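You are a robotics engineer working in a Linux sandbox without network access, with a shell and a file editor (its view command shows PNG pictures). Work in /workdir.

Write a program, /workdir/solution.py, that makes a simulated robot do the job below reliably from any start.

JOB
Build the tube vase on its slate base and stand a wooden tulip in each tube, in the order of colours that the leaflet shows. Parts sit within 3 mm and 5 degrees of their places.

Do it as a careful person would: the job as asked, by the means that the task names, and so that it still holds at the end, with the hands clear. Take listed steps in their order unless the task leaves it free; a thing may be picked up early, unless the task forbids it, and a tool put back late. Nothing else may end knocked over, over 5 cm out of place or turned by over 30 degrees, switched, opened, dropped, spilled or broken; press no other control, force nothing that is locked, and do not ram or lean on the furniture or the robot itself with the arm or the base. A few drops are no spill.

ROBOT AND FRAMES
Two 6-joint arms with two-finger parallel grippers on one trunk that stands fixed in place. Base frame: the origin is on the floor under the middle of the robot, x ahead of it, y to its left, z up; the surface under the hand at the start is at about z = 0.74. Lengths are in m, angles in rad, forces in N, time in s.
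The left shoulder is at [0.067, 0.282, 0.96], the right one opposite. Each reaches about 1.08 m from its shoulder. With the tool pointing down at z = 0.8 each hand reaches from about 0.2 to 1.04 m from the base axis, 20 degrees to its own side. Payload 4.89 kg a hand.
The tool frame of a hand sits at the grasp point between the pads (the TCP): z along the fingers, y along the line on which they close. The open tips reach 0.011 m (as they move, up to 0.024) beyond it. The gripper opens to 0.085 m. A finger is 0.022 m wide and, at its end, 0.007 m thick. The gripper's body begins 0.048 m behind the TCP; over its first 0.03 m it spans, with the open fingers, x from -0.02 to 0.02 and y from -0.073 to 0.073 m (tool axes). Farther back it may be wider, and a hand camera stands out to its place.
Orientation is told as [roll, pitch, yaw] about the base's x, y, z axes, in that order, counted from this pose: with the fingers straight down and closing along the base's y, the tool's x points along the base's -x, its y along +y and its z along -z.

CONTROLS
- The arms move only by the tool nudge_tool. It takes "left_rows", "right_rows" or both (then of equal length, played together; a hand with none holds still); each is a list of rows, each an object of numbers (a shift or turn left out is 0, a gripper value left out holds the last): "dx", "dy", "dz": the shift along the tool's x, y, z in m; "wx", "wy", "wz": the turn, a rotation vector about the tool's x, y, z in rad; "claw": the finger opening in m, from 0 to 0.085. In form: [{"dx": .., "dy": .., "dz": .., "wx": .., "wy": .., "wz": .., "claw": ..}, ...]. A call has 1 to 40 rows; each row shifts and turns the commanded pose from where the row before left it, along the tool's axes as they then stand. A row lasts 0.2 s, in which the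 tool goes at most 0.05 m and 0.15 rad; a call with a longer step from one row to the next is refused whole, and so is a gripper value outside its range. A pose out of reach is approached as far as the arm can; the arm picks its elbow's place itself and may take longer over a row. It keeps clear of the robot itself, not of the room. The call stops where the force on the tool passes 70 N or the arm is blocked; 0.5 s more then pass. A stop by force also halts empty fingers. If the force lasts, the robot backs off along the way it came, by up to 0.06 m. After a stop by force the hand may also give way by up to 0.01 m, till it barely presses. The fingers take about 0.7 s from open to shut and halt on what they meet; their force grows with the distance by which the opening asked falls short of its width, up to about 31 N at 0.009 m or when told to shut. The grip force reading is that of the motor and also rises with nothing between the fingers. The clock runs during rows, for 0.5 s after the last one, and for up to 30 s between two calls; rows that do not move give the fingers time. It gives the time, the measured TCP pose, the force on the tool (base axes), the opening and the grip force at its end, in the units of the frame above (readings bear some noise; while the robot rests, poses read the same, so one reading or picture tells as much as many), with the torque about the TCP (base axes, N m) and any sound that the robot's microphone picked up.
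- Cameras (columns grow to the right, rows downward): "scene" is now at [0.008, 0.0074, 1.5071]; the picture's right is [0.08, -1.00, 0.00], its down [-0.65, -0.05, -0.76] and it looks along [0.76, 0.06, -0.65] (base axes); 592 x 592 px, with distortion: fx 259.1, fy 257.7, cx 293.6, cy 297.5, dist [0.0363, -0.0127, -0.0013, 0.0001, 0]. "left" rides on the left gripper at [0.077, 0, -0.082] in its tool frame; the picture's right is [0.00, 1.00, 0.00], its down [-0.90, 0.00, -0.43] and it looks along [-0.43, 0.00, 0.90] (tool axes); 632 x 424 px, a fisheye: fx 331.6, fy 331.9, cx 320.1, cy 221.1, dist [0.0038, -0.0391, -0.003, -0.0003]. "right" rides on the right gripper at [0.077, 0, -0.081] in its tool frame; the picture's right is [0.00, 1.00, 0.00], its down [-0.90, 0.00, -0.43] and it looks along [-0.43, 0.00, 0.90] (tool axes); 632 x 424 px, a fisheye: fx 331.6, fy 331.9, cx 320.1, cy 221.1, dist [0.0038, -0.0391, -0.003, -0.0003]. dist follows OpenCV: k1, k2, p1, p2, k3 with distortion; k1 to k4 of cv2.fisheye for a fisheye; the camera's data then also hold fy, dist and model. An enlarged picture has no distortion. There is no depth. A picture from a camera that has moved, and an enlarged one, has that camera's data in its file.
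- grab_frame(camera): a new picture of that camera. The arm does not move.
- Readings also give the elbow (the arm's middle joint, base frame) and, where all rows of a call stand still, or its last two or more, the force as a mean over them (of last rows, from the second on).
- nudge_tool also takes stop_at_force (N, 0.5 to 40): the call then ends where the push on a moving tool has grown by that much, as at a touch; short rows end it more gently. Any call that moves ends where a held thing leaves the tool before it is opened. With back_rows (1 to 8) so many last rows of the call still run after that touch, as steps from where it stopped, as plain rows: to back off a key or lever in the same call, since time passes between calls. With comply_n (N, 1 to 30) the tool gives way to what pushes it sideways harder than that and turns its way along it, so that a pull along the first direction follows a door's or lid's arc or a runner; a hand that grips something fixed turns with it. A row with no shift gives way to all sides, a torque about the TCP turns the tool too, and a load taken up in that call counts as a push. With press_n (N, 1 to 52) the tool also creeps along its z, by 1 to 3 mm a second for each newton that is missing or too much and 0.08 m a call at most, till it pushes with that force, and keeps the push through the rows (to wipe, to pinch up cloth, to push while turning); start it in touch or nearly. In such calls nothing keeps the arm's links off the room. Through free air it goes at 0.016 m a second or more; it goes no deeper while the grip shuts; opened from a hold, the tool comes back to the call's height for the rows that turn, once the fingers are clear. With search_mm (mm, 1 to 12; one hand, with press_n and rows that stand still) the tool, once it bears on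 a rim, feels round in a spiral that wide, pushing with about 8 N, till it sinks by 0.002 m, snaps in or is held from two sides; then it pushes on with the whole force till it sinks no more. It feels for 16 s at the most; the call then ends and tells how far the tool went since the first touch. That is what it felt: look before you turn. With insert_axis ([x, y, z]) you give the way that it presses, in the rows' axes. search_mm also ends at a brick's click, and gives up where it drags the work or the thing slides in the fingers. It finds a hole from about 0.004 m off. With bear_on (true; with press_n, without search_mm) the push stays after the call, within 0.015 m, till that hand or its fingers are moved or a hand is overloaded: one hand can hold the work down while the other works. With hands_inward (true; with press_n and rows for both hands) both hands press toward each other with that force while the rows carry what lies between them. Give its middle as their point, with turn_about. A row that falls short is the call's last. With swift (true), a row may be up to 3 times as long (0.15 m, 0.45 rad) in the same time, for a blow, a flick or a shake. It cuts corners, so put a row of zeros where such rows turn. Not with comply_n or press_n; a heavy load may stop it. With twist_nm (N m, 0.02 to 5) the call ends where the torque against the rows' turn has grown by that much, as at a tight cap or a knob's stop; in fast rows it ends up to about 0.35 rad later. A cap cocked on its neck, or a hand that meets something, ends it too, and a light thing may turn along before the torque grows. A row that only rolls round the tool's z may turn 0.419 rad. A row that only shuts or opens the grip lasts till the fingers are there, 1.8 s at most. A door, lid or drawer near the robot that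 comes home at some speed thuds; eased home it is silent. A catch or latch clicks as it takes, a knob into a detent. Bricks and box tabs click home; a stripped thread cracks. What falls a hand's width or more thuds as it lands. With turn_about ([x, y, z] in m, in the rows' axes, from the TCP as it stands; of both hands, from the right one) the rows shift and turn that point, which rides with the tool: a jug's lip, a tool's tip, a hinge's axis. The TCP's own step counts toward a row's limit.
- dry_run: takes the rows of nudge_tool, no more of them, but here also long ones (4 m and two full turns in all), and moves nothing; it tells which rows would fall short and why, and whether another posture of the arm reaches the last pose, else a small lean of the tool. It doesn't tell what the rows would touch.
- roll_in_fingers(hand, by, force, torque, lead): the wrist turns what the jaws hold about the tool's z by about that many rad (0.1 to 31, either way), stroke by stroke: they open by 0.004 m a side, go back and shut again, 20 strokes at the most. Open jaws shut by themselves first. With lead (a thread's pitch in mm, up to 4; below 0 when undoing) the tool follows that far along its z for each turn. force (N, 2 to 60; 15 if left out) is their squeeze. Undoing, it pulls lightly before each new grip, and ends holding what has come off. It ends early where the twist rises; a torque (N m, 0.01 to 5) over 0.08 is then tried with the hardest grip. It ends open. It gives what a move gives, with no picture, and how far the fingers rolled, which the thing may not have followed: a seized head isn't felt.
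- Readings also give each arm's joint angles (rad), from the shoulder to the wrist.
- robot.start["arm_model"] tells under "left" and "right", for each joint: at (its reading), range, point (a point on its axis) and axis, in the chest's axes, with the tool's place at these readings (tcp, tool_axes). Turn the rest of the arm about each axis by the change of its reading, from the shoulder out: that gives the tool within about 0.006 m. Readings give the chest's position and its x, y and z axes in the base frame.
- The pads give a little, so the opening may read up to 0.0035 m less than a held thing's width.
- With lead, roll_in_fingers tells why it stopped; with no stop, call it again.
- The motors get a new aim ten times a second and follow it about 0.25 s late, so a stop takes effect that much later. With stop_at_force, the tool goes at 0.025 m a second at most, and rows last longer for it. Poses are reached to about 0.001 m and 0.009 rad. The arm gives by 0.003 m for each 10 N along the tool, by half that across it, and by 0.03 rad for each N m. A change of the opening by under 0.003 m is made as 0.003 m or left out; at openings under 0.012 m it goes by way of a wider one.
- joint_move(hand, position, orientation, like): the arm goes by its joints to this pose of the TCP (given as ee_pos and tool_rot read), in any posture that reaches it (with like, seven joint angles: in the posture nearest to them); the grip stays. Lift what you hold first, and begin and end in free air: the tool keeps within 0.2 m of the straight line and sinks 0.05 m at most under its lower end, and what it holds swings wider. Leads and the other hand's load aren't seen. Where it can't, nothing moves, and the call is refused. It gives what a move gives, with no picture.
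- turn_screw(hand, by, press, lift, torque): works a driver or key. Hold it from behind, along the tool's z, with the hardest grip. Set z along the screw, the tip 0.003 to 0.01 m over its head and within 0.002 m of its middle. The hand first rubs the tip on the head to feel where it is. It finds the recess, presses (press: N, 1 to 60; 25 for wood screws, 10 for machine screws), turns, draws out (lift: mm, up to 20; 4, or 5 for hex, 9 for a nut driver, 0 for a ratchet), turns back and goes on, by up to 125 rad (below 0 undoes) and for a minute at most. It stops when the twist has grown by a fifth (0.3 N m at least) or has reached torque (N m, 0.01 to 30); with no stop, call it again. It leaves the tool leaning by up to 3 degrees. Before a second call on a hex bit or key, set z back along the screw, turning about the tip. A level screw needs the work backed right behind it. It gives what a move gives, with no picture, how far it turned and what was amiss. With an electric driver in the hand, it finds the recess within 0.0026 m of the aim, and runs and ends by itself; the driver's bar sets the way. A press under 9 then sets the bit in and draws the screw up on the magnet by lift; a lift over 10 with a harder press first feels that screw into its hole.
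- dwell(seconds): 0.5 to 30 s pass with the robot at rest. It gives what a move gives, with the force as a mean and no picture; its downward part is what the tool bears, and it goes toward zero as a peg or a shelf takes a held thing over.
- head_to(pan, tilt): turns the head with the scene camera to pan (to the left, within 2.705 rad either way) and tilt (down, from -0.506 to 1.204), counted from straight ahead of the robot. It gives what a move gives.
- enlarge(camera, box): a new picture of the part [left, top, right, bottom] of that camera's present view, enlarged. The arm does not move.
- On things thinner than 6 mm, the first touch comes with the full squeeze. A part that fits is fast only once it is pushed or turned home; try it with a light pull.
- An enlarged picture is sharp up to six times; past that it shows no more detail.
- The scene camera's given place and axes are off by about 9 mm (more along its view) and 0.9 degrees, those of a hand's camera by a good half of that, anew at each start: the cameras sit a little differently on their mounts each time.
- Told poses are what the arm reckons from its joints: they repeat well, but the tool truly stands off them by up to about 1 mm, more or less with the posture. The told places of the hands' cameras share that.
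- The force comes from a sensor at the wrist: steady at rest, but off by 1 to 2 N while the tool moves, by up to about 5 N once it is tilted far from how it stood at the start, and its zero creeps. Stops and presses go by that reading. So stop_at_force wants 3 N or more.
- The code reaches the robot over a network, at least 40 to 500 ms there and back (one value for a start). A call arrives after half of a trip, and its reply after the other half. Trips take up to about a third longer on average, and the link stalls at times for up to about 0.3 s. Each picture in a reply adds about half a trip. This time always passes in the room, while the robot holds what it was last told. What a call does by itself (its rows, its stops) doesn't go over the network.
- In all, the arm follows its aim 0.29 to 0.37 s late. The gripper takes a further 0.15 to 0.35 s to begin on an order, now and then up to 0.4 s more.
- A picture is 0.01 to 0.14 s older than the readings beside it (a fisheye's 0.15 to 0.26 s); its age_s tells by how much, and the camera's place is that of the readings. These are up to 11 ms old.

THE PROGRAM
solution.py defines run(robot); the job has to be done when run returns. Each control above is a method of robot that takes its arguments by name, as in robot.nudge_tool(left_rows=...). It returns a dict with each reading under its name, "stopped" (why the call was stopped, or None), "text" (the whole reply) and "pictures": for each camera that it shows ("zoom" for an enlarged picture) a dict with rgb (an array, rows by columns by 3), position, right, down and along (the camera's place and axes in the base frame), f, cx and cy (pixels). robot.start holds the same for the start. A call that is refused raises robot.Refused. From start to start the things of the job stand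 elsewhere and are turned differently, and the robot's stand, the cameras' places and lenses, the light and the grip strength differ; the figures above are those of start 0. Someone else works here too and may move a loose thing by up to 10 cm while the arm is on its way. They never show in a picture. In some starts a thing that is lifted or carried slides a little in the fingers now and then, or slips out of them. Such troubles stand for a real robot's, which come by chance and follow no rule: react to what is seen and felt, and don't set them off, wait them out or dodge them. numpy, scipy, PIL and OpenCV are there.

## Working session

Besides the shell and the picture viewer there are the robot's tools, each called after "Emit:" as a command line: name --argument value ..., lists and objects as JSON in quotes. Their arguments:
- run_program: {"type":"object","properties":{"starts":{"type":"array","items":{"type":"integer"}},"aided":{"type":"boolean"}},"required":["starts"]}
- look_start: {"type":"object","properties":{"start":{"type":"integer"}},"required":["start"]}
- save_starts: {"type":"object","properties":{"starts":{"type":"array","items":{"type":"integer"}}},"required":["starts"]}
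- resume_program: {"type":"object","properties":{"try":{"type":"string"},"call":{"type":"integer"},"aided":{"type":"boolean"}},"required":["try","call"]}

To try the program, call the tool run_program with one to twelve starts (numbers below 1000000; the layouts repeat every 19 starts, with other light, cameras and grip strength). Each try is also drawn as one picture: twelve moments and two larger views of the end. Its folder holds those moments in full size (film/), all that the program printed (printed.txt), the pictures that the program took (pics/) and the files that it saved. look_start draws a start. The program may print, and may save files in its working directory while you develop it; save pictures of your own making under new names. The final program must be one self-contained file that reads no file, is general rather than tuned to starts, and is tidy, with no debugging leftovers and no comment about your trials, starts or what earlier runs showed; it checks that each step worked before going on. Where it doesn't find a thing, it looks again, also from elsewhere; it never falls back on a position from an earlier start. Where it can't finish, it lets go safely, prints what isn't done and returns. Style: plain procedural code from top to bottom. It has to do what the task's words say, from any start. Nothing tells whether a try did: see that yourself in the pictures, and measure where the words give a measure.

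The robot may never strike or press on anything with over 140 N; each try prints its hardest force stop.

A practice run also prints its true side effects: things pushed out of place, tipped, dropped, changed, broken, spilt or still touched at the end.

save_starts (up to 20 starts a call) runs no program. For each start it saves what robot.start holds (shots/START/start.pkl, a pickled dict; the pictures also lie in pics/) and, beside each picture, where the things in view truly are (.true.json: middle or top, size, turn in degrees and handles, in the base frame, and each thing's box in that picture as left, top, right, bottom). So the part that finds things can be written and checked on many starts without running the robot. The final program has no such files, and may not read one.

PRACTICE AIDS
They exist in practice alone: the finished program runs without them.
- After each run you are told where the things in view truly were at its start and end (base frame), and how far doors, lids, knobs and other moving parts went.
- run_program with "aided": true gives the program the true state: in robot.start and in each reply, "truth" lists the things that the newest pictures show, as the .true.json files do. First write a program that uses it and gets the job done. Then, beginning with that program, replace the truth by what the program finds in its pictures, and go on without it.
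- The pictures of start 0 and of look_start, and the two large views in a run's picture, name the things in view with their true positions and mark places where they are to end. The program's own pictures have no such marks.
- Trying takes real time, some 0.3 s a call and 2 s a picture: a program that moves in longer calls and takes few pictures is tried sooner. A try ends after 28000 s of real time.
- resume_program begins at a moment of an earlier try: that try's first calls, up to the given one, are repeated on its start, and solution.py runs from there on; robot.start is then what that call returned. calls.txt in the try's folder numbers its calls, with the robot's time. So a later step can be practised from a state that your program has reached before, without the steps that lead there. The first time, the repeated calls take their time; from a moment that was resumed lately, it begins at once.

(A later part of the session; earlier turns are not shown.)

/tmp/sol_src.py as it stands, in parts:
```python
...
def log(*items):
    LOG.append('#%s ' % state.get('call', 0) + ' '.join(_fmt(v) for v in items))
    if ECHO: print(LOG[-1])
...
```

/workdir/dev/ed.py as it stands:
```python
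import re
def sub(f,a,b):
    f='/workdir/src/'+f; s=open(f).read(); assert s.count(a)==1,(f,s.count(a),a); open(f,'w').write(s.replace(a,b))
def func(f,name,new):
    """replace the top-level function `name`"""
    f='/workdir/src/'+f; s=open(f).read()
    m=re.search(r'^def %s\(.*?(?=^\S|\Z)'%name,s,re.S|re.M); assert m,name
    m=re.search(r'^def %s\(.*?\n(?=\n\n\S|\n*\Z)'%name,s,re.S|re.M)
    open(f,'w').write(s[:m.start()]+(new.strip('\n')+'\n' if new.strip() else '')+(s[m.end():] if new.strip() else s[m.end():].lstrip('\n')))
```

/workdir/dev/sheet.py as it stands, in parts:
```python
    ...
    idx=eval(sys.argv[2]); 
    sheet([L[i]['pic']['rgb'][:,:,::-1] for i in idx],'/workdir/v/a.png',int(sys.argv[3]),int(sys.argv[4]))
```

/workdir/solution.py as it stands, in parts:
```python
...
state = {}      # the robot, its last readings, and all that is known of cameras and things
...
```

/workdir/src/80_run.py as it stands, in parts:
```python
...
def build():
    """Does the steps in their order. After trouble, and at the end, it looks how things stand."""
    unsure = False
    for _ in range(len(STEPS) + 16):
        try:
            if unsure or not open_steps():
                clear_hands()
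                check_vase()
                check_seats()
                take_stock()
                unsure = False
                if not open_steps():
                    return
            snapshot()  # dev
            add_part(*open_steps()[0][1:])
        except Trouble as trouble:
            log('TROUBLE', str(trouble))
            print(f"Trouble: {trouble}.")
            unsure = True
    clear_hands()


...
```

```bash
cd /workdir/dev && cat > /tmp/e.py <<'EOF'
from ed import *
sub('80_run.py','''        except Trouble as trouble:
            log('TROUBLE\'''','''        except (Trouble, state["robot"].Refused) as trouble:
            log('TROUBLE\'''')
EOF
PYTHONPATH=. python /tmp/e.py && python strip.py ../solution.py && cd .. && python -c "import ast;ast.parse(open('solution.py').read())" && grep -n "open(\|log(\|# dev\|truth" solution.py | grep -v "np.log"; cp solution.py dev/final_a.py; md5sum solution.py
```

```text
unused top: ['run']
state keys ['aim', 'backdrop', 'colours', 'correction', 'far bound', 'held', 'keep over', 'last seen', 'left bound', 'lens', 'mount', 'near bound', 'places', 'readings', 'robot', 'shoulder', 'table', 'taken from', 'things', 'tried', 'wanted']
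1999 lines; longest 148
669e168e3e09711ba61b2b8dc9c03daa  solution.py
```

Emit:
run_program --starts '[119,120,121,122,123,124,125,126,127,128]' --aided false

```text
start 119: the program ran to its end; ended at 1248 s after 649 calls; force stops 0; side effects: none; picture: runs/024_start119/film.png
truly, at the start (base frame, m): slate base middle [0.793, -0.002, 0.752], turned -80.0 degrees; oak upright middle [0.733, -0.255, 0.822], turned -90.0 degrees; oak upright middle [0.733, -0.335, 0.822], turned -90.0 degrees; wide rail middle [0.594, -0.252, 0.746], turned 94.0 degrees; narrow rail middle [0.68, -0.01, 0.746], turned -91.0 degrees; glass tube middle [0.788, -0.456, 0.809], turned 48.0 degrees; wooden tulip middle [0.732, 0.308, 0.77], turned -91.0 degrees; glass tube middle [0.664, -0.407, 0.809], turned -105.0 degrees; wooden tulip middle [0.73, 0.208, 0.77], turned -91.0 degrees; glass tube middle [0.677, -0.303, 0.809], turned -87.0 degrees; wooden tulip middle [0.734, 0.408, 0.77], turned -91.0 degrees; glass tube middle [0.937, -0.354, 0.809], turned 26.0 degrees; wooden tulip middle [0.731, 0.258, 0.77], turned -91.0 degrees; glass tube middle [0.964, -0.294, 0.809], turned 97.0 degrees; wooden tulip middle [0.733, 0.358, 0.77], turned -91.0 degrees; tulip rest middle [0.73, 0.309, 0.756], turned -91.0 degrees
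truly, at the end (base frame, m): slate base middle [0.793, -0.002, 0.752], turned -80.0 degrees; oak upright middle [0.816, -0.133, 0.814], turned -80.0 degrees; oak upright middle [0.77, 0.131, 0.814], turned -80.0 degrees; wide rail middle [0.794, -0.001, 0.806], turned 100.0 degrees; narrow rail middle [0.793, -0.001, 0.866], turned -80.0 degrees; glass tube middle [0.802, -0.048, 0.827], turned 87.0 degrees; wooden tulip middle [0.781, 0.096, 0.886], turned -113.0 degrees; glass tube middle [0.81, -0.095, 0.827], turned -20.0 degrees; wooden tulip middle [0.785, 0.041, 0.886], turned -55.0 degrees; glass tube middle [0.778, 0.093, 0.827], turned -92.0 degrees; wooden tulip middle [0.797, 0.001, 0.886], turned -114.0 degrees; glass tube middle [0.785, 0.046, 0.827], turned 81.0 degrees; wooden tulip middle [0.797, -0.047, 0.886], turned -93.0 degrees; glass tube middle [0.793, -0.001, 0.827], turned 138.0 degrees; wooden tulip middle [0.81, -0.091, 0.886], turned -94.0 degrees; dipping dish middle [0.676, -0.516, 0.756], turned 180.0 degrees
The vase is built and the tulips stand in the leaflet's order.

start 120: the program ran to its end; ended at 1051 s after 686 calls; force stops 0; side effects: none; picture: runs/024_start120/film.png
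truly, at the start (base frame, m): slate base middle [0.87, -0.008, 0.752], turned -89.0 degrees; oak upright middle [0.789, -0.246, 0.822], turned -92.0 degrees; oak upright middle [0.787, -0.326, 0.822], turned -92.0 degrees; wide rail middle [0.653, -0.042, 0.746], turned -92.0 degrees; narrow rail middle [0.762, 0.007, 0.746], turned -82.0 degrees; glass tube middle [0.717, -0.237, 0.809], turned -74.0 degrees; wooden tulip middle [0.748, 0.325, 0.77], turned -91.0 degrees; glass tube middle [1.028, -0.237, 0.809], turned -149.0 degrees; wooden tulip middle [0.746, 0.225, 0.77], turned -91.0 degrees; glass tube middle [0.636, -0.266, 0.809], turned 163.0 degrees; wooden tulip middle [0.75, 0.425, 0.77], turned -91.0 degrees; glass tube middle [0.695, -0.351, 0.809], turned -22.0 degrees; wooden tulip middle [0.747, 0.275, 0.77], turned -91.0 degrees; glass tube middle [0.638, -0.323, 0.809], turned 36.0 degrees; wooden tulip middle [0.749, 0.375, 0.77], turned -91.0 degrees; tube block middle [0.82, -0.307, 0.756], turned -92.0 degrees
truly, at the end (base frame, m): slate base middle [0.87, -0.008, 0.752], turned -89.0 degrees; oak upright middle [0.867, 0.126, 0.814], turned -89.0 degrees; oak upright middle [0.873, -0.141, 0.814], turned -89.0 degrees; wide rail middle [0.871, -0.007, 0.806], turned 91.0 degrees; narrow rail middle [0.87, -0.007, 0.866], turned -89.0 degrees; glass tube middle [0.87, 0.04, 0.827], turned -12.0 degrees; wooden tulip middle [0.87, 0.092, 0.886], turned -108.0 degrees; glass tube middle [0.868, 0.089, 0.827], turned -98.0 degrees; wooden tulip middle [0.871, 0.044, 0.886], turned -105.0 degrees; glass tube middle [0.872, -0.056, 0.827], turned -120.0 degrees; wooden tulip middle [0.87, -0.004, 0.886], turned -94.0 degrees; glass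 tube middle [0.871, -0.008, 0.827], turned 54.0 degrees; wooden tulip middle [0.874, -0.052, 0.886], turned -107.0 degrees; glass tube middle [0.872, -0.103, 0.827], turned 53.0 degrees; wooden tulip middle [0.868, -0.103, 0.886], turned -87.0 degrees
Trouble: the tulip 4 does not lie in the fingers as it should.
The vase is built and the tulips stand in the leaflet's order.

start 121: the program ran to its end; ended at 1273 s after 646 calls; force stops 0; side effects: none; picture: runs/024_start121/film.png
truly, at the start (base frame, m): slate base middle [0.897, 0.041, 0.752], turned -86.0 degrees; oak upright middle [0.833, -0.205, 0.822], turned -90.0 degrees; oak upright middle [0.833, -0.285, 0.822], turned -90.0 degrees; wide rail middle [0.7, 0.045, 0.746], turned -91.0 degrees; narrow rail middle [0.788, 0.028, 0.746], turned -89.0 degrees; glass tube middle [0.636, -0.02, 0.809], turned -14.0 degrees; wooden tulip middle [0.786, 0.363, 0.77], turned -85.0 degrees; glass tube middle [1.031, -0.204, 0.809], turned -76.0 degrees; wooden tulip middle [0.795, 0.264, 0.77], turned -85.0 degrees; glass tube middle [0.966, -0.402, 0.809], turned 22.0 degrees; wooden tulip middle [0.777, 0.463, 0.77], turned -85.0 degrees; glass tube middle [0.708, -0.212, 0.809], turned 12.0 degrees; wooden tulip middle [0.791, 0.313, 0.77], turned -85.0 degrees; glass tube middle [0.684, -0.155, 0.809], turned -82.0 degrees; wooden tulip middle [0.782, 0.413, 0.77], turned -85.0 degrees; tulip rest middle [0.784, 0.364, 0.756], turned -85.0 degrees
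truly, at the end (base frame, m): slate base middle [0.897, 0.041, 0.752], turned -86.0 degrees; oak upright middle [0.906, -0.093, 0.814], turned -86.0 degrees; oak upright middle [0.889, 0.175, 0.814], turned -86.0 degrees; wide rail middle [0.898, 0.042, 0.806], turned -86.0 degrees; narrow rail middle [0.898, 0.041, 0.866], turned -86.0 degrees; glass tube middle [0.904, -0.055, 0.827], turned 20.0 degrees; wooden tulip middle [0.894, 0.14, 0.886], turned -105.0 degrees; glass tube middle [0.898, 0.041, 0.827], turned -26.0 degrees; wooden tulip middle [0.897, 0.092, 0.886], turned -90.0 degrees; glass tube middle [0.895, 0.089, 0.827], turned 74.0 degrees; wooden tulip middle [0.901, 0.044, 0.886], turned -128.0 degrees; glass tube middle [0.901, -0.006, 0.827], turned 61.0 degrees; wooden tulip middle [0.903, -0.004, 0.886], turned -97.0 degrees; glass tube middle [0.892, 0.137, 0.827], turned -92.0 degrees; wooden tulip middle [0.906, -0.051, 0.886], turned -88.0 degrees
The vase is built and the tulips stand in the leaflet's order.

start 122: the program ran to its end; ended at 1047 s after 643 calls; force stops 0; side effects: none; picture: runs/024_start122/film.png
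truly, at the start (base frame, m): slate base middle [0.786, -0.012, 0.752], turned -91.0 degrees; oak upright middle [0.713, -0.249, 0.822], turned -88.0 degrees; oak upright middle [0.716, -0.329, 0.822], turned -88.0 degrees; wide rail middle [0.58, -0.015, 0.746], turned -98.0 degrees; narrow rail middle [0.688, -0.014, 0.746], turned -93.0 degrees; glass tube middle [0.889, -0.168, 0.809], turned 35.0 degrees; wooden tulip middle [0.732, 0.303, 0.77], turned -100.0 degrees; glass tube middle [0.994, -0.324, 0.809], turned 122.0 degrees; wooden tulip middle [0.716, 0.205, 0.77], turned -100.0 degrees; glass tube middle [0.595, -0.234, 0.809], turned 59.0 degrees; wooden tulip middle [0.749, 0.402, 0.77], turned -100.0 degrees; glass tube middle [1.015, -0.214, 0.809], turned -84.0 degrees; wooden tulip middle [0.724, 0.254, 0.77], turned -100.0 degrees; glass tube middle [0.6, -0.372, 0.809], turned -121.0 degrees; wooden tulip middle [0.741, 0.353, 0.77], turned -100.0 degrees; tulip rest middle [0.73, 0.305, 0.756], turned -100.0 degrees
truly, at the end (base frame, m): slate base middle [0.786, -0.012, 0.752], turned -91.0 degrees; oak upright middle [0.783, -0.145, 0.814], turned -91.0 degrees; oak upright middle [0.789, 0.122, 0.814], turned -91.0 degrees; wide rail middle [0.786, -0.011, 0.806], turned -91.0 degrees; narrow rail middle [0.787, -0.011, 0.866], turned -91.0 degrees; glass tube middle [0.786, -0.011, 0.827], turned 79.0 degrees; wooden tulip middle [0.785, 0.081, 0.886], turned -110.0 degrees; glass tube middle [0.788, 0.037, 0.827], turned -179.0 degrees; wooden tulip middle [0.783, 0.036, 0.886], turned -91.0 degrees; glass tube middle [0.786, -0.059, 0.827], turned 147.0 degrees; wooden tulip middle [0.782, -0.015, 0.886], turned -121.0 degrees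; glass tube middle [0.789, 0.084, 0.827], turned -40.0 degrees; wooden tulip middle [0.789, -0.057, 0.886], turned -109.0 degrees; glass tube middle [0.784, -0.107, 0.827], turned -122.0 degrees; wooden tulip middle [0.781, -0.105, 0.886], turned -103.0 degrees; dipping dish middle [0.676, -0.516, 0.756], turned 180.0 degrees
The vase is built and the tulips stand in the leaflet's order.

start 123: the program ran to its end; ended at 1167 s after 681 calls; force stops 0; side effects: none; picture: runs/024_start123/film.png
truly, at the start (base frame, m): slate base middle [0.832, 0.08, 0.752], turned -93.0 degrees; oak upright middle [0.756, -0.184, 0.822], turned -89.0 degrees; oak upright middle [0.758, -0.264, 0.822], turned -89.0 degrees; wide rail middle [0.658, 0.061, 0.746], turned -90.0 degrees; narrow rail middle [0.732, 0.091, 0.746], turned -90.0 degrees; glass tube middle [0.587, 0.055, 0.809], turned 139.0 degrees; wooden tulip middle [0.808, 0.413, 0.77], turned -88.0 degrees; glass tube middle [0.921, 0.031, 0.809], turned -6.0 degrees; wooden tulip middle [0.812, 0.314, 0.77], turned -88.0 degrees; glass tube middle [0.632, -0.212, 0.809], turned -112.0 degrees; wooden tulip middle [0.804, 0.513, 0.77], turned -88.0 degrees; glass tube middle [0.952, -0.098, 0.809], turned -120.0 degrees; wooden tulip middle [0.81, 0.364, 0.77], turned -88.0 degrees; glass tube middle [1.012, -0.107, 0.809], turned -52.0 degrees; wooden tulip middle [0.806, 0.463, 0.77], turned -88.0 degrees; tulip rest middle [0.805, 0.414, 0.756], turned -88.0 degrees
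truly, at the end (base frame, m): slate base middle [0.832, 0.08, 0.752], turned -93.0 degrees; oak upright middle [0.824, -0.054, 0.814], turned -93.0 degrees; oak upright middle [0.839, 0.214, 0.814], turned -93.0 degrees; wide rail middle [0.832, 0.08, 0.806], turned 87.0 degrees; narrow rail middle [0.831, 0.08, 0.866], turned -93.0 degrees; glass tube middle [0.837, 0.176, 0.827], turned 135.0 degrees; wooden tulip middle [0.839, 0.18, 0.886], turned -112.0 degrees; glass tube middle [0.826, -0.016, 0.827], turned 21.0 degrees; wooden tulip middle [0.829, 0.036, 0.886], turned -94.0 degrees; glass tube middle [0.829, 0.033, 0.827], turned -55.0 degrees; wooden tulip middle [0.834, 0.084, 0.886], turned -116.0 degrees; glass tube middle [0.834, 0.128, 0.827], turned -79.0 degrees; wooden tulip middle [0.824, -0.012, 0.886], turned -80.0 degrees; glass tube middle [0.832, 0.08, 0.827], turned -10.0 degrees; wooden tulip middle [0.834, 0.132, 0.886], turned -96.0 degrees
Trouble: the tulip 1 is no longer where it was.
The vase is built and the tulips stand in the leaflet's order.

start 124: the program ran to its end; ended at 1168 s after 726 calls; force stops 0; side effects: none; picture: runs/024_start124/film.png
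truly, at the start (base frame, m): slate base middle [0.793, 0.011, 0.752], turned -96.0 degrees; oak upright middle [0.733, -0.255, 0.822], turned -90.0 degrees; oak upright middle [0.733, -0.335, 0.822], turned -90.0 degrees; wide rail middle [0.601, -0.044, 0.746], turned -86.0 degrees; narrow rail middle [0.692, 0.007, 0.746], turned -91.0 degrees; glass tube middle [0.908, -0.362, 0.809], turned 52.0 degrees; wooden tulip middle [0.747, 0.322, 0.77], turned -88.0 degrees; glass tube middle [0.892, -0.064, 0.809], turned 2.0 degrees; wooden tulip middle [0.75, 0.222, 0.77], turned -88.0 degrees; glass tube middle [0.885, -0.277, 0.809], turned -21.0 degrees; wooden tulip middle [0.743, 0.422, 0.77], turned -88.0 degrees; glass tube middle [0.922, -0.153, 0.809], turned 84.0 degrees; wooden tulip middle [0.749, 0.272, 0.77], turned -88.0 degrees; glass tube middle [0.561, -0.258, 0.809], turned -95.0 degrees; wooden tulip middle [0.745, 0.372, 0.77], turned -88.0 degrees; tulip rest middle [0.744, 0.323, 0.756], turned -88.0 degrees
truly, at the end (base frame, m): slate base middle [0.793, 0.011, 0.752], turned -96.0 degrees; oak upright middle [0.78, -0.122, 0.814], turned -96.0 degrees; oak upright middle [0.807, 0.145, 0.814], turned -96.0 degrees; wide rail middle [0.794, 0.012, 0.806], turned -96.0 degrees; narrow rail middle [0.794, 0.012, 0.866], turned -96.0 degrees; glass tube middle [0.799, 0.06, 0.827], turned 106.0 degrees; wooden tulip middle [0.798, 0.108, 0.886], turned -113.0 degrees; glass tube middle [0.784, -0.084, 0.827], turned 41.0 degrees; wooden tulip middle [0.795, 0.056, 0.886], turned -75.0 degrees; glass tube middle [0.794, 0.012, 0.827], turned 18.0 degrees; wooden tulip middle [0.796, 0.015, 0.886], turned -118.0 degrees; glass tube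 middle [0.803, 0.108, 0.827], turned 139.0 degrees; wooden tulip middle [0.785, -0.033, 0.886], turned -96.0 degrees; glass tube middle [0.789, -0.036, 0.827], turned -116.0 degrees; wooden tulip middle [0.784, -0.08, 0.886], turned -103.0 degrees; dipping dish middle [0.676, -0.516, 0.756], turned 180.0 degrees
Trouble: the wide rail is no longer where it was.
The vase is built and the tulips stand in the leaflet's order.

start 125: the program ran to its end; ended at 1081 s after 639 calls; force stops 0; side effects: none; picture: runs/024_start125/film.png
truly, at the start (base frame, m): slate base middle [0.819, 0.003, 0.752], turned 88.0 degrees; oak upright middle [0.733, -0.255, 0.822], turned -90.0 degrees; oak upright middle [0.733, -0.335, 0.822], turned -90.0 degrees; wide rail middle [0.61, -0.053, 0.746], turned 89.0 degrees; narrow rail middle [0.69, 0.016, 0.746], turned -91.0 degrees; glass tube middle [0.63, -0.33, 0.809], turned 70.0 degrees; wooden tulip middle [0.745, 0.32, 0.77], turned -87.0 degrees; glass tube middle [0.969, -0.173, 0.809], turned 55.0 degrees; wooden tulip middle [0.749, 0.22, 0.77], turned -87.0 degrees; glass tube middle [0.809, -0.181, 0.809], turned -118.0 degrees; wooden tulip middle [0.74, 0.42, 0.77], turned -87.0 degrees; glass tube middle [0.619, -0.271, 0.809], turned -85.0 degrees; wooden tulip middle [0.747, 0.27, 0.77], turned -87.0 degrees; glass tube middle [0.901, -0.152, 0.809], turned 65.0 degrees; wooden tulip middle [0.742, 0.37, 0.77], turned -87.0 degrees; tube block middle [0.765, -0.315, 0.756], turned -90.0 degrees
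truly, at the end (base frame, m): slate base middle [0.819, 0.003, 0.752], turned 88.0 degrees; oak upright middle [0.814, -0.131, 0.814], turned -92.0 degrees; oak upright middle [0.824, 0.137, 0.814], turned -92.0 degrees; wide rail middle [0.819, 0.003, 0.806], turned 88.0 degrees; narrow rail middle [0.819, 0.003, 0.866], turned -92.0 degrees; glass tube middle [0.818, 0.003, 0.827], turned 143.0 degrees; wooden tulip middle [0.825, 0.102, 0.887], turned -111.0 degrees; glass tube middle [0.817, -0.045, 0.827], turned 87.0 degrees; wooden tulip middle [0.824, 0.053, 0.886], turned -83.0 degrees; glass tube middle [0.815, -0.093, 0.827], turned -135.0 degrees; wooden tulip middle [0.822, 0.006, 0.886], turned -137.0 degrees; glass tube middle [0.821, 0.05, 0.827], turned -12.0 degrees; wooden tulip middle [0.821, -0.043, 0.886], turned -110.0 degrees; glass tube middle [0.822, 0.099, 0.827], turned 78.0 degrees; wooden tulip middle [0.815, -0.089, 0.886], turned -92.0 degrees; dipping dish middle [0.676, -0.516, 0.756], turned 180.0 degrees
The vase is built and the tulips stand in the leaflet's order.

start 126: the program ran to its end; ended at 1048 s after 647 calls; force stops 0; side effects: none; picture: runs/024_start126/film.png
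truly, at the start (base frame, m): slate base middle [0.805, 0.008, 0.752], turned -93.0 degrees; oak upright middle [0.733, -0.255, 0.822], turned -90.0 degrees; oak upright middle [0.733, -0.335, 0.822], turned -90.0 degrees; wide rail middle [0.577, -0.002, 0.746], turned -95.0 degrees; narrow rail middle [0.684, -0.012, 0.746], turned -78.0 degrees; glass tube middle [0.622, -0.236, 0.809], turned 9.0 degrees; wooden tulip middle [0.75, 0.314, 0.77], turned -90.0 degrees; glass tube middle [0.923, -0.242, 0.809], turned 168.0 degrees; wooden tulip middle [0.75, 0.214, 0.77], turned -90.0 degrees; glass tube middle [0.586, -0.338, 0.809], turned 139.0 degrees; wooden tulip middle [0.751, 0.414, 0.77], turned -90.0 degrees; glass tube middle [0.568, -0.206, 0.809], turned 137.0 degrees; wooden tulip middle [0.75, 0.264, 0.77], turned -90.0 degrees; glass tube middle [0.897, -0.389, 0.809], turned 103.0 degrees; wooden tulip middle [0.75, 0.364, 0.77], turned -90.0 degrees; tulip rest middle [0.748, 0.314, 0.756], turned -90.0 degrees
truly, at the end (base frame, m): slate base middle [0.805, 0.008, 0.752], turned -93.0 degrees; oak upright middle [0.797, -0.125, 0.814], turned -93.0 degrees; oak upright middle [0.812, 0.142, 0.814], turned -93.0 degrees; wide rail middle [0.804, 0.009, 0.806], turned -93.0 degrees; narrow rail middle [0.804, 0.009, 0.866], turned -93.0 degrees; glass tube middle [0.804, 0.008, 0.827], turned 81.0 degrees; wooden tulip middle [0.812, 0.108, 0.886], turned -110.0 degrees; glass tube middle [0.808, 0.057, 0.827], turned -150.0 degrees; wooden tulip middle [0.806, 0.052, 0.886], turned -76.0 degrees; glass tube middle [0.799, -0.087, 0.827], turned -120.0 degrees; wooden tulip middle [0.801, 0.004, 0.886], turned -118.0 degrees; glass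 tube middle [0.802, -0.039, 0.827], turned -136.0 degrees; wooden tulip middle [0.804, -0.036, 0.887], turned -96.0 degrees; glass tube middle [0.81, 0.105, 0.827], turned 160.0 degrees; wooden tulip middle [0.799, -0.083, 0.886], turned -79.0 degrees; dipping dish middle [0.676, -0.516, 0.756], turned 180.0 degrees
The vase is built and the tulips stand in the leaflet's order.

start 127: the program ran to its end; ended at 1117 s after 650 calls; force stops 0; side effects: none; picture: runs/024_start127/film.png
truly, at the start (base frame, m): slate base middle [0.853, 0.097, 0.752], turned -89.0 degrees; oak upright middle [0.777, -0.163, 0.822], turned -90.0 degrees; oak upright middle [0.777, -0.243, 0.822], turned -90.0 degrees; wide rail middle [0.63, 0.1, 0.746], turned -85.0 degrees; narrow rail middle [0.736, 0.088, 0.746], turned -83.0 degrees; glass tube middle [0.693, -0.17, 0.809], turned 49.0 degrees; wooden tulip middle [0.781, 0.409, 0.77], turned -90.0 degrees; glass tube middle [0.613, -0.175, 0.809], turned -158.0 degrees; wooden tulip middle [0.781, 0.309, 0.77], turned -90.0 degrees; glass tube middle [0.703, -0.286, 0.809], turned -176.0 degrees; wooden tulip middle [0.782, 0.509, 0.77], turned -90.0 degrees; glass tube middle [0.986, -0.028, 0.809], turned 171.0 degrees; wooden tulip middle [0.781, 0.359, 0.77], turned -90.0 degrees; glass tube middle [0.916, -0.232, 0.809], turned -156.0 degrees; wooden tulip middle [0.782, 0.459, 0.77], turned -90.0 degrees; tulip rest middle [0.779, 0.41, 0.756], turned -90.0 degrees
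truly, at the end (base frame, m): slate base middle [0.853, 0.097, 0.752], turned -89.0 degrees; oak upright middle [0.855, -0.037, 0.814], turned -89.0 degrees; oak upright middle [0.851, 0.231, 0.814], turned -89.0 degrees; wide rail middle [0.853, 0.097, 0.806], turned -89.0 degrees; narrow rail middle [0.853, 0.097, 0.866], turned -89.0 degrees; glass tube middle [0.854, 0.049, 0.827], turned 95.0 degrees; wooden tulip middle [0.853, 0.196, 0.886], turned -105.0 degrees; glass tube middle [0.852, 0.193, 0.827], turned -173.0 degrees; wooden tulip middle [0.855, 0.141, 0.886], turned -61.0 degrees; glass tube middle [0.853, 0.097, 0.827], turned -130.0 degrees; wooden tulip middle [0.856, 0.099, 0.886], turned -123.0 degrees; glass tube middle [0.854, 0.001, 0.827], turned -156.0 degrees; wooden tulip middle [0.85, 0.045, 0.886], turned -99.0 degrees; glass tube middle [0.852, 0.145, 0.827], turned -125.0 degrees; wooden tulip middle [0.858, 0.004, 0.886], turned -91.0 degrees
The vase is built and the tulips stand in the leaflet's order.

start 128: the program ran to its end; ended at 1274 s after 642 calls; force stops 0; side effects: none; picture: runs/024_start128/film.png
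truly, at the start (base frame, m): slate base middle [0.777, -0.003, 0.752], turned -93.0 degrees; oak upright middle [0.733, -0.255, 0.822], turned -90.0 degrees; oak upright middle [0.733, -0.335, 0.822], turned -90.0 degrees; wide rail middle [0.574, 0.0, 0.746], turned -82.0 degrees; narrow rail middle [0.668, -0.002, 0.746], turned -92.0 degrees; glass tube middle [0.875, -0.134, 0.809], turned 28.0 degrees; wooden tulip middle [0.7, 0.307, 0.77], turned -85.0 degrees; glass tube middle [0.895, -0.218, 0.809], turned -37.0 degrees; wooden tulip middle [0.709, 0.208, 0.77], turned -85.0 degrees; glass tube middle [0.632, -0.344, 0.809], turned -3.0 degrees; wooden tulip middle [0.69, 0.407, 0.77], turned -85.0 degrees; glass tube middle [0.914, -0.03, 0.809], turned 61.0 degrees; wooden tulip middle [0.704, 0.258, 0.77], turned -85.0 degrees; glass tube middle [0.948, -0.31, 0.809], turned 97.0 degrees; wooden tulip middle [0.695, 0.357, 0.77], turned -85.0 degrees; tulip rest middle [0.697, 0.308, 0.756], turned -85.0 degrees
truly, at the end (base frame, m): slate base middle [0.777, -0.003, 0.752], turned -93.0 degrees; oak upright middle [0.784, 0.131, 0.814], turned -93.0 degrees; oak upright middle [0.771, -0.137, 0.814], turned -93.0 degrees; wide rail middle [0.778, -0.002, 0.806], turned -93.0 degrees; narrow rail middle [0.778, -0.002, 0.866], turned -93.0 degrees; glass tube middle [0.778, -0.002, 0.827], turned 55.0 degrees; wooden tulip middle [0.785, 0.097, 0.886], turned -111.0 degrees; glass tube middle [0.783, 0.093, 0.827], turned 20.0 degrees; wooden tulip middle [0.779, 0.049, 0.886], turned -65.0 degrees; glass tube middle [0.776, -0.051, 0.827], turned 85.0 degrees; wooden tulip middle [0.779, 0.002, 0.887], turned -115.0 degrees; glass tube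 middle [0.773, -0.098, 0.827], turned 89.0 degrees; wooden tulip middle [0.771, -0.052, 0.886], turned -108.0 degrees; glass tube middle [0.78, 0.046, 0.827], turned 151.0 degrees; wooden tulip middle [0.773, -0.094, 0.886], turned -92.0 degrees; dipping dish middle [0.676, -0.516, 0.756], turned 180.0 degrees
The vase is built and the tulips stand in the leaflet's order.
```

```bash
cd /workdir && ls runs/024_start119 && ls runs/024_start119/film && ls runs/024_start119/pics | tail -8 && ls runs/024_start119/pics | wc -l; cat runs/024_start119/printed.txt | head
```

```text
calls.txt
film
film.png
pics
printed.txt
solution.py
00_0s.png
01_42s.png
02_91s.png
03_134s.png
04_202s.png
05_280s.png
06_439s.png
07_615s.png
08_809s.png
09_948s.png
10_1110s.png
11_1248s.png
702_zoom.json
702_zoom.png
703_zoom.json
703_zoom.png
704_zoom.json
704_zoom.png
705_zoom.json
705_zoom.png
592
The vase is built and the tulips stand in the leaflet's order.
```

View /workdir/runs/024_start119/film.png

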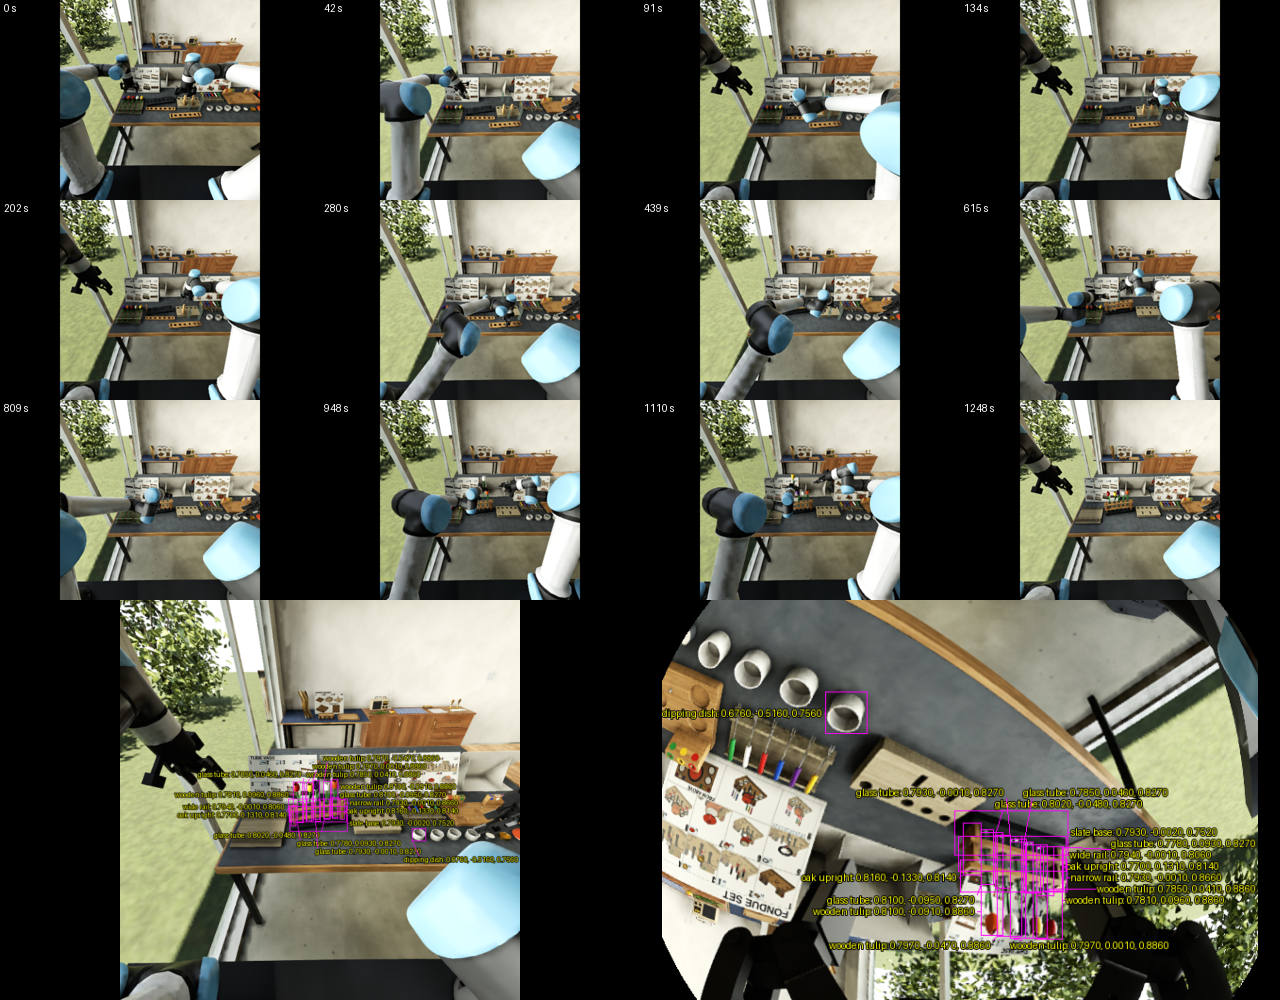

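```bash
cd /workdir && tail -32 runs/024_start119/calls.txt | cut -c1-140; sed -n 30,50p runs/024_start119/calls.txt | cut -c1-140; cat runs/024_start119/pics/705_zoom.json; ls runs/024_start119/pics | head -70 | grep png | tr '\n' ' '
```

```text
618 1198.9 s nudge_tool
619 1200.4 s nudge_tool
620 1208.6 s nudge_tool
621 1209.0 s enlarge
622 1209.6 s enlarge
623 1212.6 s nudge_tool
624 1215.3 s nudge_tool
625 1215.7 s enlarge
626 1216.3 s enlarge
627 1216.9 s enlarge
628 1220.7 s dwell
629 1222.8 s nudge_tool
630 1227.2 s nudge_tool
631 1232.1 s nudge_tool
632 1232.5 s enlarge
633 1233.1 s enlarge
634 1233.7 s enlarge
635 1234.6 s enlarge
636 1235.2 s enlarge
637 1235.8 s enlarge
638 1237.7 s enlarge
639 1238.3 s enlarge
640 1238.9 s enlarge
641 1240.7 s enlarge
642 1241.3 s enlarge
643 1242.0 s enlarge
644 1243.8 s enlarge
645 1244.4 s enlarge
646 1245.0 s enlarge
647 1246.6 s enlarge
648 1247.2 s enlarge
649 1247.8 s enlarge
30 84.1 s nudge_tool
31 84.5 s enlarge
32 90.8 s nudge_tool
33 91.2 s enlarge
34 96.4 s nudge_tool
35 96.8 s enlarge
36 104.6 s enlarge
37 105.8 s enlarge
38 106.5 s enlarge
39 107.1 s enlarge
40 107.8 s enlarge
41 108.4 s enlarge
42 109.2 s enlarge
43 109.8 s enlarge
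44 110.4 s enlarge
45 111.6 s enlarge
46 112.2 s enlarge
47 112.8 s enlarge
48 113.8 s enlarge
49 114.4 s enlarge
50 115.0 s enlarge
{"position": [0.3387, -0.5695, 1.1287], "right": [-0.645, 0.7641, 0.003], "down": [0.419, 0.3505, 0.8376], "along": [0.639, 0.5416, -0.5462], "f": 1300.2, "cx": 198.8, "cy": -7.7, "age_s": 0.223}000_left.png 000_right.png 000_scene.png 005_scene.png 006_zoom.png 007_zoom.png 009_zoom.png 012_zoom.png 015_zoom.png 017_zoom.png 020_zoom.png 022_zoom.png 025_zoom.png 027_zoom.png 031_zoom.png 034_zoom.png 036_zoom.png 039_zoom.png 041_zoom.png 044_zoom.png 047_zoom.png 048_zoom.png 050_zoom.png 051_zoom.png 052_zoom.png 053_zoom.png 054_zoom.png 055_zoom.png 056_zoom.png 057_zoom.png 059_zoom.png 060_zoom.png 061_zoom.png 062_zoom.png 063_zoom.png 
```

```bash
cd /workdir && cat > dev/chk.py <<'EOF'
"""leaflet strip close-up next to the end view, for each try of a run"""
import sys, glob, json, cv2, numpy as np
rows=[]
for d in sorted(glob.glob('/workdir/runs/%s_start*'%sys.argv[1])):
    calls=[l.split() for l in open(d+'/calls.txt') if l[0].isdigit() or l.strip()[:1].isdigit()]
    enl=[i for i,c in enumerate(calls) if c[-1]=='enlarge']
    zs=sorted(glob.glob(d+'/pics/*_zoom.png'))
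    assert len(zs)==len(enl),(d,len(zs),len(enl))
    # first long stretch of enlarges: its first is the left-over lookout picture, then leaflet, strip
    k=next(j for j in range(len(enl)-8) if enl[j+8]-enl[j]==8)
    strip=cv2.imread(zs[k+2]); 
    end=cv2.imread(sorted(glob.glob(d+'/film/*.png'))[-1])
    last=[cv2.imread(z) for z in zs[-18:]]
    def fit(im,h=260): return cv2.resize(im,(int(im.shape[1]*h/im.shape[0]),h),interpolation=cv2.INTER_AREA if im.shape[0]>h else cv2.INTER_CUBIC)
    # scene crop round the vase, from the camera data of the last whole-vase close-up
    cam=json.load(open(zs[-18].replace('.png','.json')))
    s=json.load(open(d+'/pics/005_scene.json'))
    R=np.array([cam['right'],cam['down'],cam['along']]); h,w=last[0].shape[:2]
    ray=R.T@np.array([(w/2-cam['cx'])/cam['f'],(h/2-cam['cy'])/cam['f'],1])
    loc=np.array([s['right'],s['down'],s['along']])@ray
    u,v=loc[:2]/loc[2]*s['f']+(s['cx'],s['cy']); sc=end.shape[1]/592
    crop=end[int((v-62)*sc):int((v+28)*sc),int((u-60)*sc):int((u+60)*sc)]
    row=np.hstack([fit(strip),fit(crop)])
    row=cv2.resize(row,(630,260))
    cv2.putText(row,d.split('start')[-1],(4,20),0,0.7,(0,0,255),2)
    rows.append(row)
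if len(rows)%2: rows.append(np.zeros_like(rows[0]))
cv2.imwrite('/workdir/v/a.png',np.vstack([np.hstack(rows[i:i+2]) for i in range(0,len(rows),2)]))
EOF
python dev/chk.py 024
```

```text
(no output)
```

View /workdir/v/a.png

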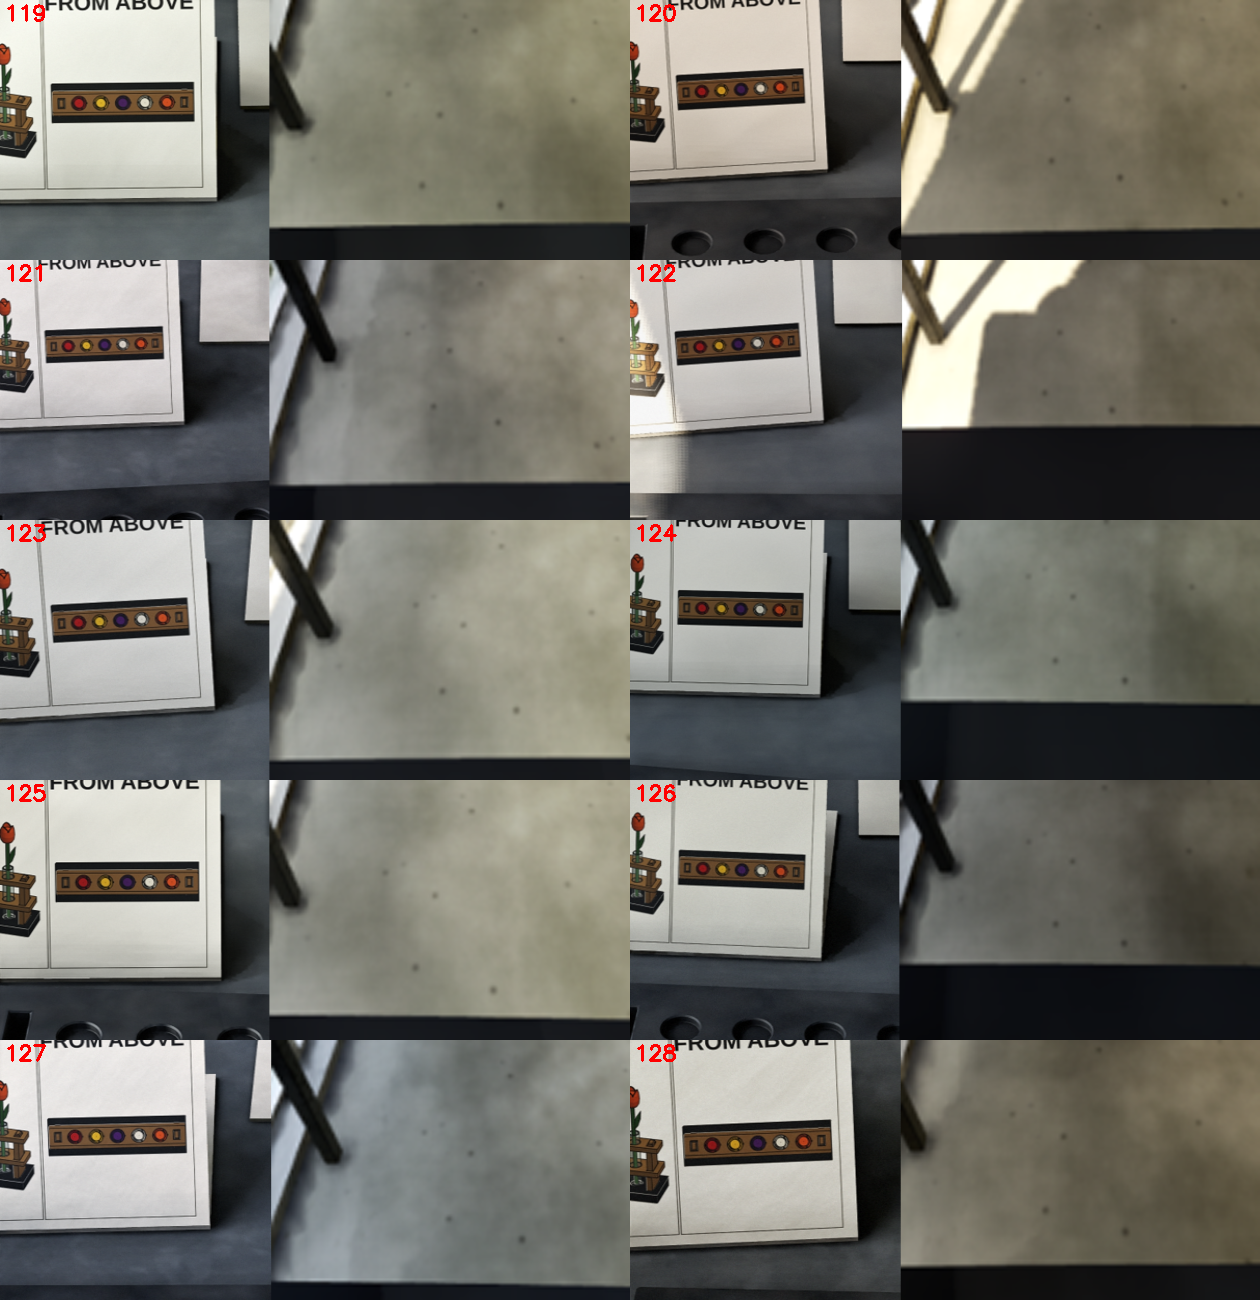

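```bash
cd /workdir && cat > dev/chk2.py <<'EOF'
import sys, glob, json, cv2, numpy as np
sl=json.loads(sys.argv[2]); tiles=[]
for d in sorted(glob.glob('/workdir/runs/%s_start*'%sys.argv[1])):
    n=d.split('start')[-1]
    end=cv2.imread(sorted(glob.glob(d+'/film/*.png'))[-1]); s=json.load(open(d+'/pics/005_scene.json'))
    loc=np.array([s['right'],s['down'],s['along']])@(np.array([*sl[n],0.88])-s['position'])
    u,v=loc[:2]/loc[2]*s['f']+(s['cx'],s['cy']); sc=end.shape[1]/592
    crop=end[int((v-40)*sc):int((v+40)*sc),int((u-52)*sc):int((u+52)*sc)]
    t=cv2.resize(crop,(416,320),interpolation=cv2.INTER_CUBIC); cv2.putText(t,n,(4,20),0,0.7,(0,0,255),2); tiles.append(t)
while len(tiles)%3: tiles.append(np.zeros_like(tiles[0]))
cv2.imwrite('/workdir/v/a.png',np.vstack([np.hstack(tiles[i:i+3]) for i in range(0,len(tiles),3)]))
EOF
python dev/chk2.py 024 '{"119":[0.793,-0.002],"120":[0.87,-0.008],"121":[0.897,0.041],"122":[0.786,-0.012],"123":[0.832,0.08],"124":[0.793,0.011],"125":[0.819,0.003],"126":[0.805,0.008],"127":[0.853,0.097],"128":[0.777,-0.003]}'
```

```text
(no output)
```

View /workdir/v/a.png

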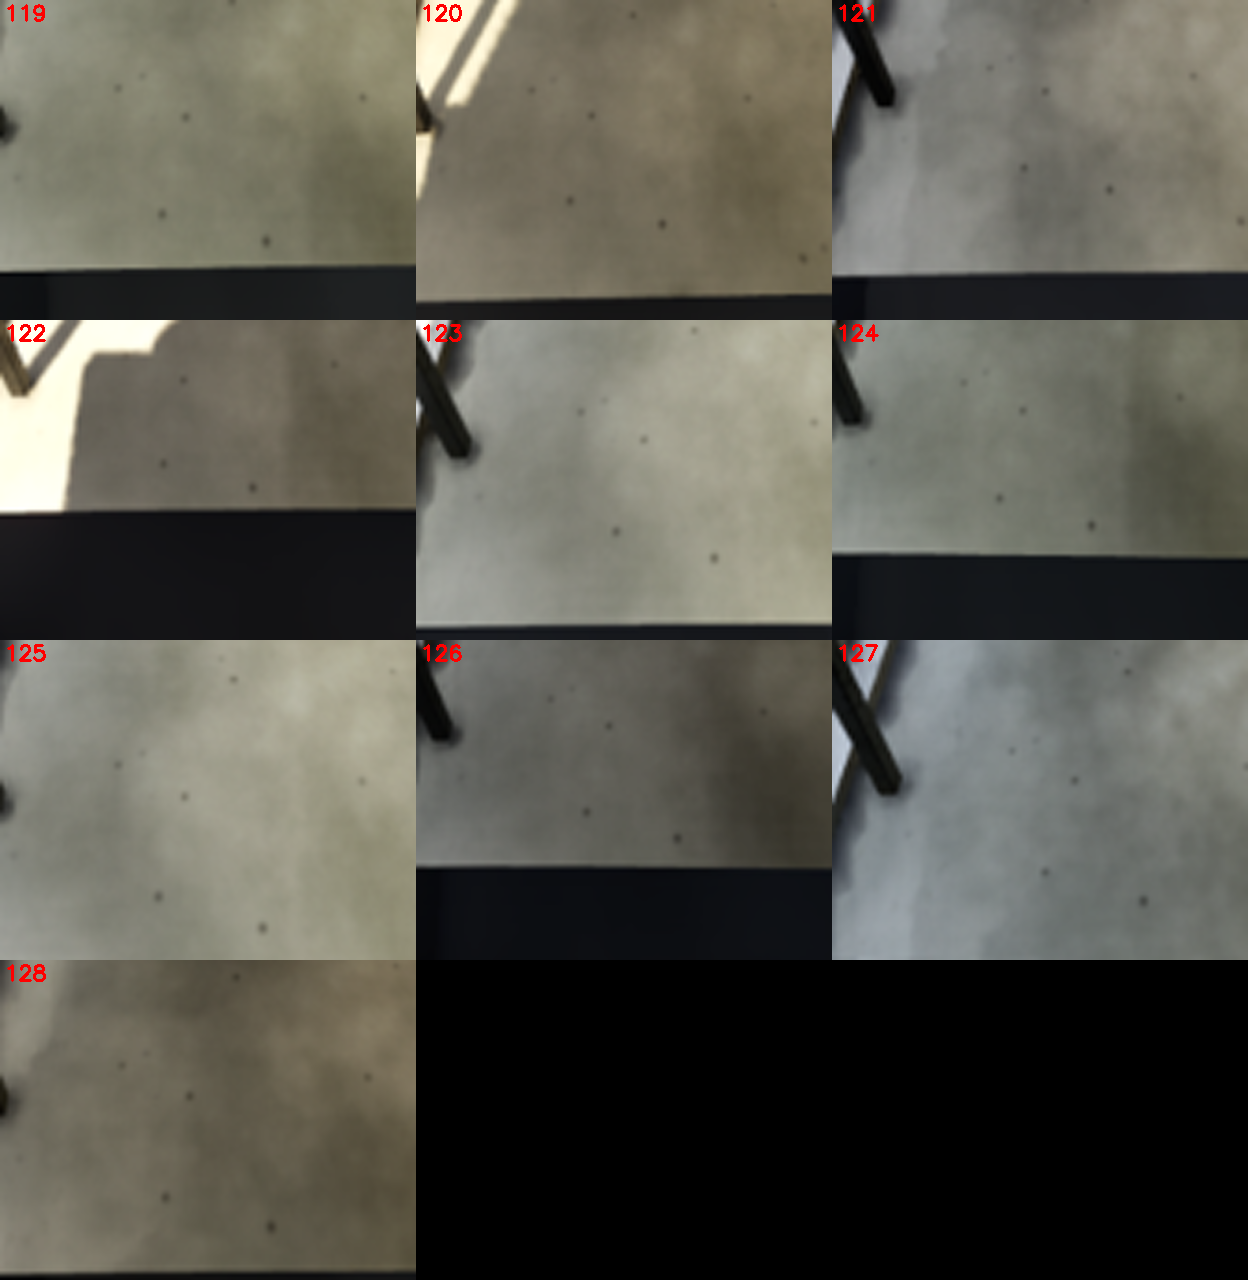

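```bash
cd /workdir && python -c "
import cv2;print(cv2.imread('runs/024_start119/film/11_1248s.png').shape)"; sed -i 's/sc=end.shape\[1\]\/592/sc=end.shape[0]\/592/' dev/chk2.py && python dev/chk2.py 024 '{"119":[0.793,-0.002],"120":[0.87,-0.008],"121":[0.897,0.041],"122":[0.786,-0.012],"123":[0.832,0.08],"124":[0.793,0.011],"125":[0.819,0.003],"126":[0.805,0.008],"127":[0.853,0.097],"128":[0.777,-0.003]}'
```

```text
(400, 640, 3)
```

View /workdir/runs/024_start119/film/11_1248s.png

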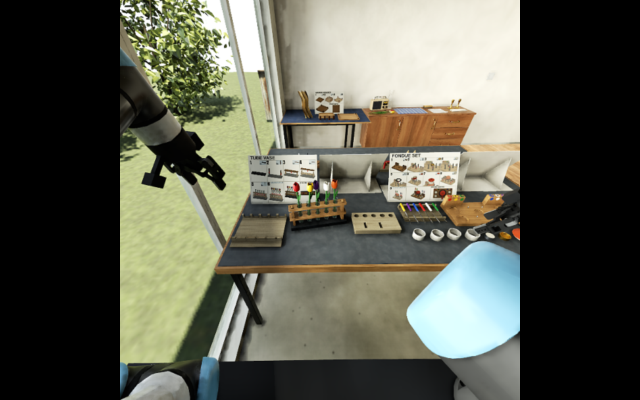

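```bash
cd /workdir && cat > dev/chk2.py <<'EOF'
"""the five last scene close-ups (one for each tulip), warped into one view for each try"""
import sys, glob, json, cv2, numpy as np
tiles=[]
for d in sorted(glob.glob('/workdir/runs/%s_start*'%sys.argv[1])):
    n=d.split('start')[-1]; zs=sorted(glob.glob(d+'/pics/*_zoom.png'))
    use=[zs[i] for i in (-18,-15,-12,-6,-3,-9)]
    def KR(z):
        c=json.load(open(z.replace('.png','.json'))); return np.array([[c['f'],0,c['cx']],[0,c['f'],c['cy']],[0,0,1]])@np.array([c['right'],c['down'],c['along']]),c
    M,c=KR(use[-1]); h,w=cv2.imread(use[-1]).shape[:2]; s=300/h
    T=np.array([[s,0,208-s*w/2],[0,s,160-s*h/2],[0,0,1]])@M
    t=np.zeros((320,416,3),np.uint8)
    for z in use:
        im=cv2.imread(z); H=T@np.linalg.inv(KR(z)[0])
        m=cv2.warpPerspective(np.ones(im.shape[:2],np.uint8),H,(416,320),flags=cv2.INTER_NEAREST)>0
        t[m]=cv2.warpPerspective(im,H,(416,320),borderMode=cv2.BORDER_REPLICATE)[m]
    cv2.putText(t,n,(4,20),0,0.7,(0,0,255),2); tiles.append(t)
while len(tiles)%3: tiles.append(np.zeros_like(tiles[0]))
cv2.imwrite('/workdir/v/a.png',np.vstack([np.hstack(tiles[i:i+3]) for i in range(0,len(tiles),3)]))
EOF
python dev/chk2.py 024
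```

```text
(no output)
```

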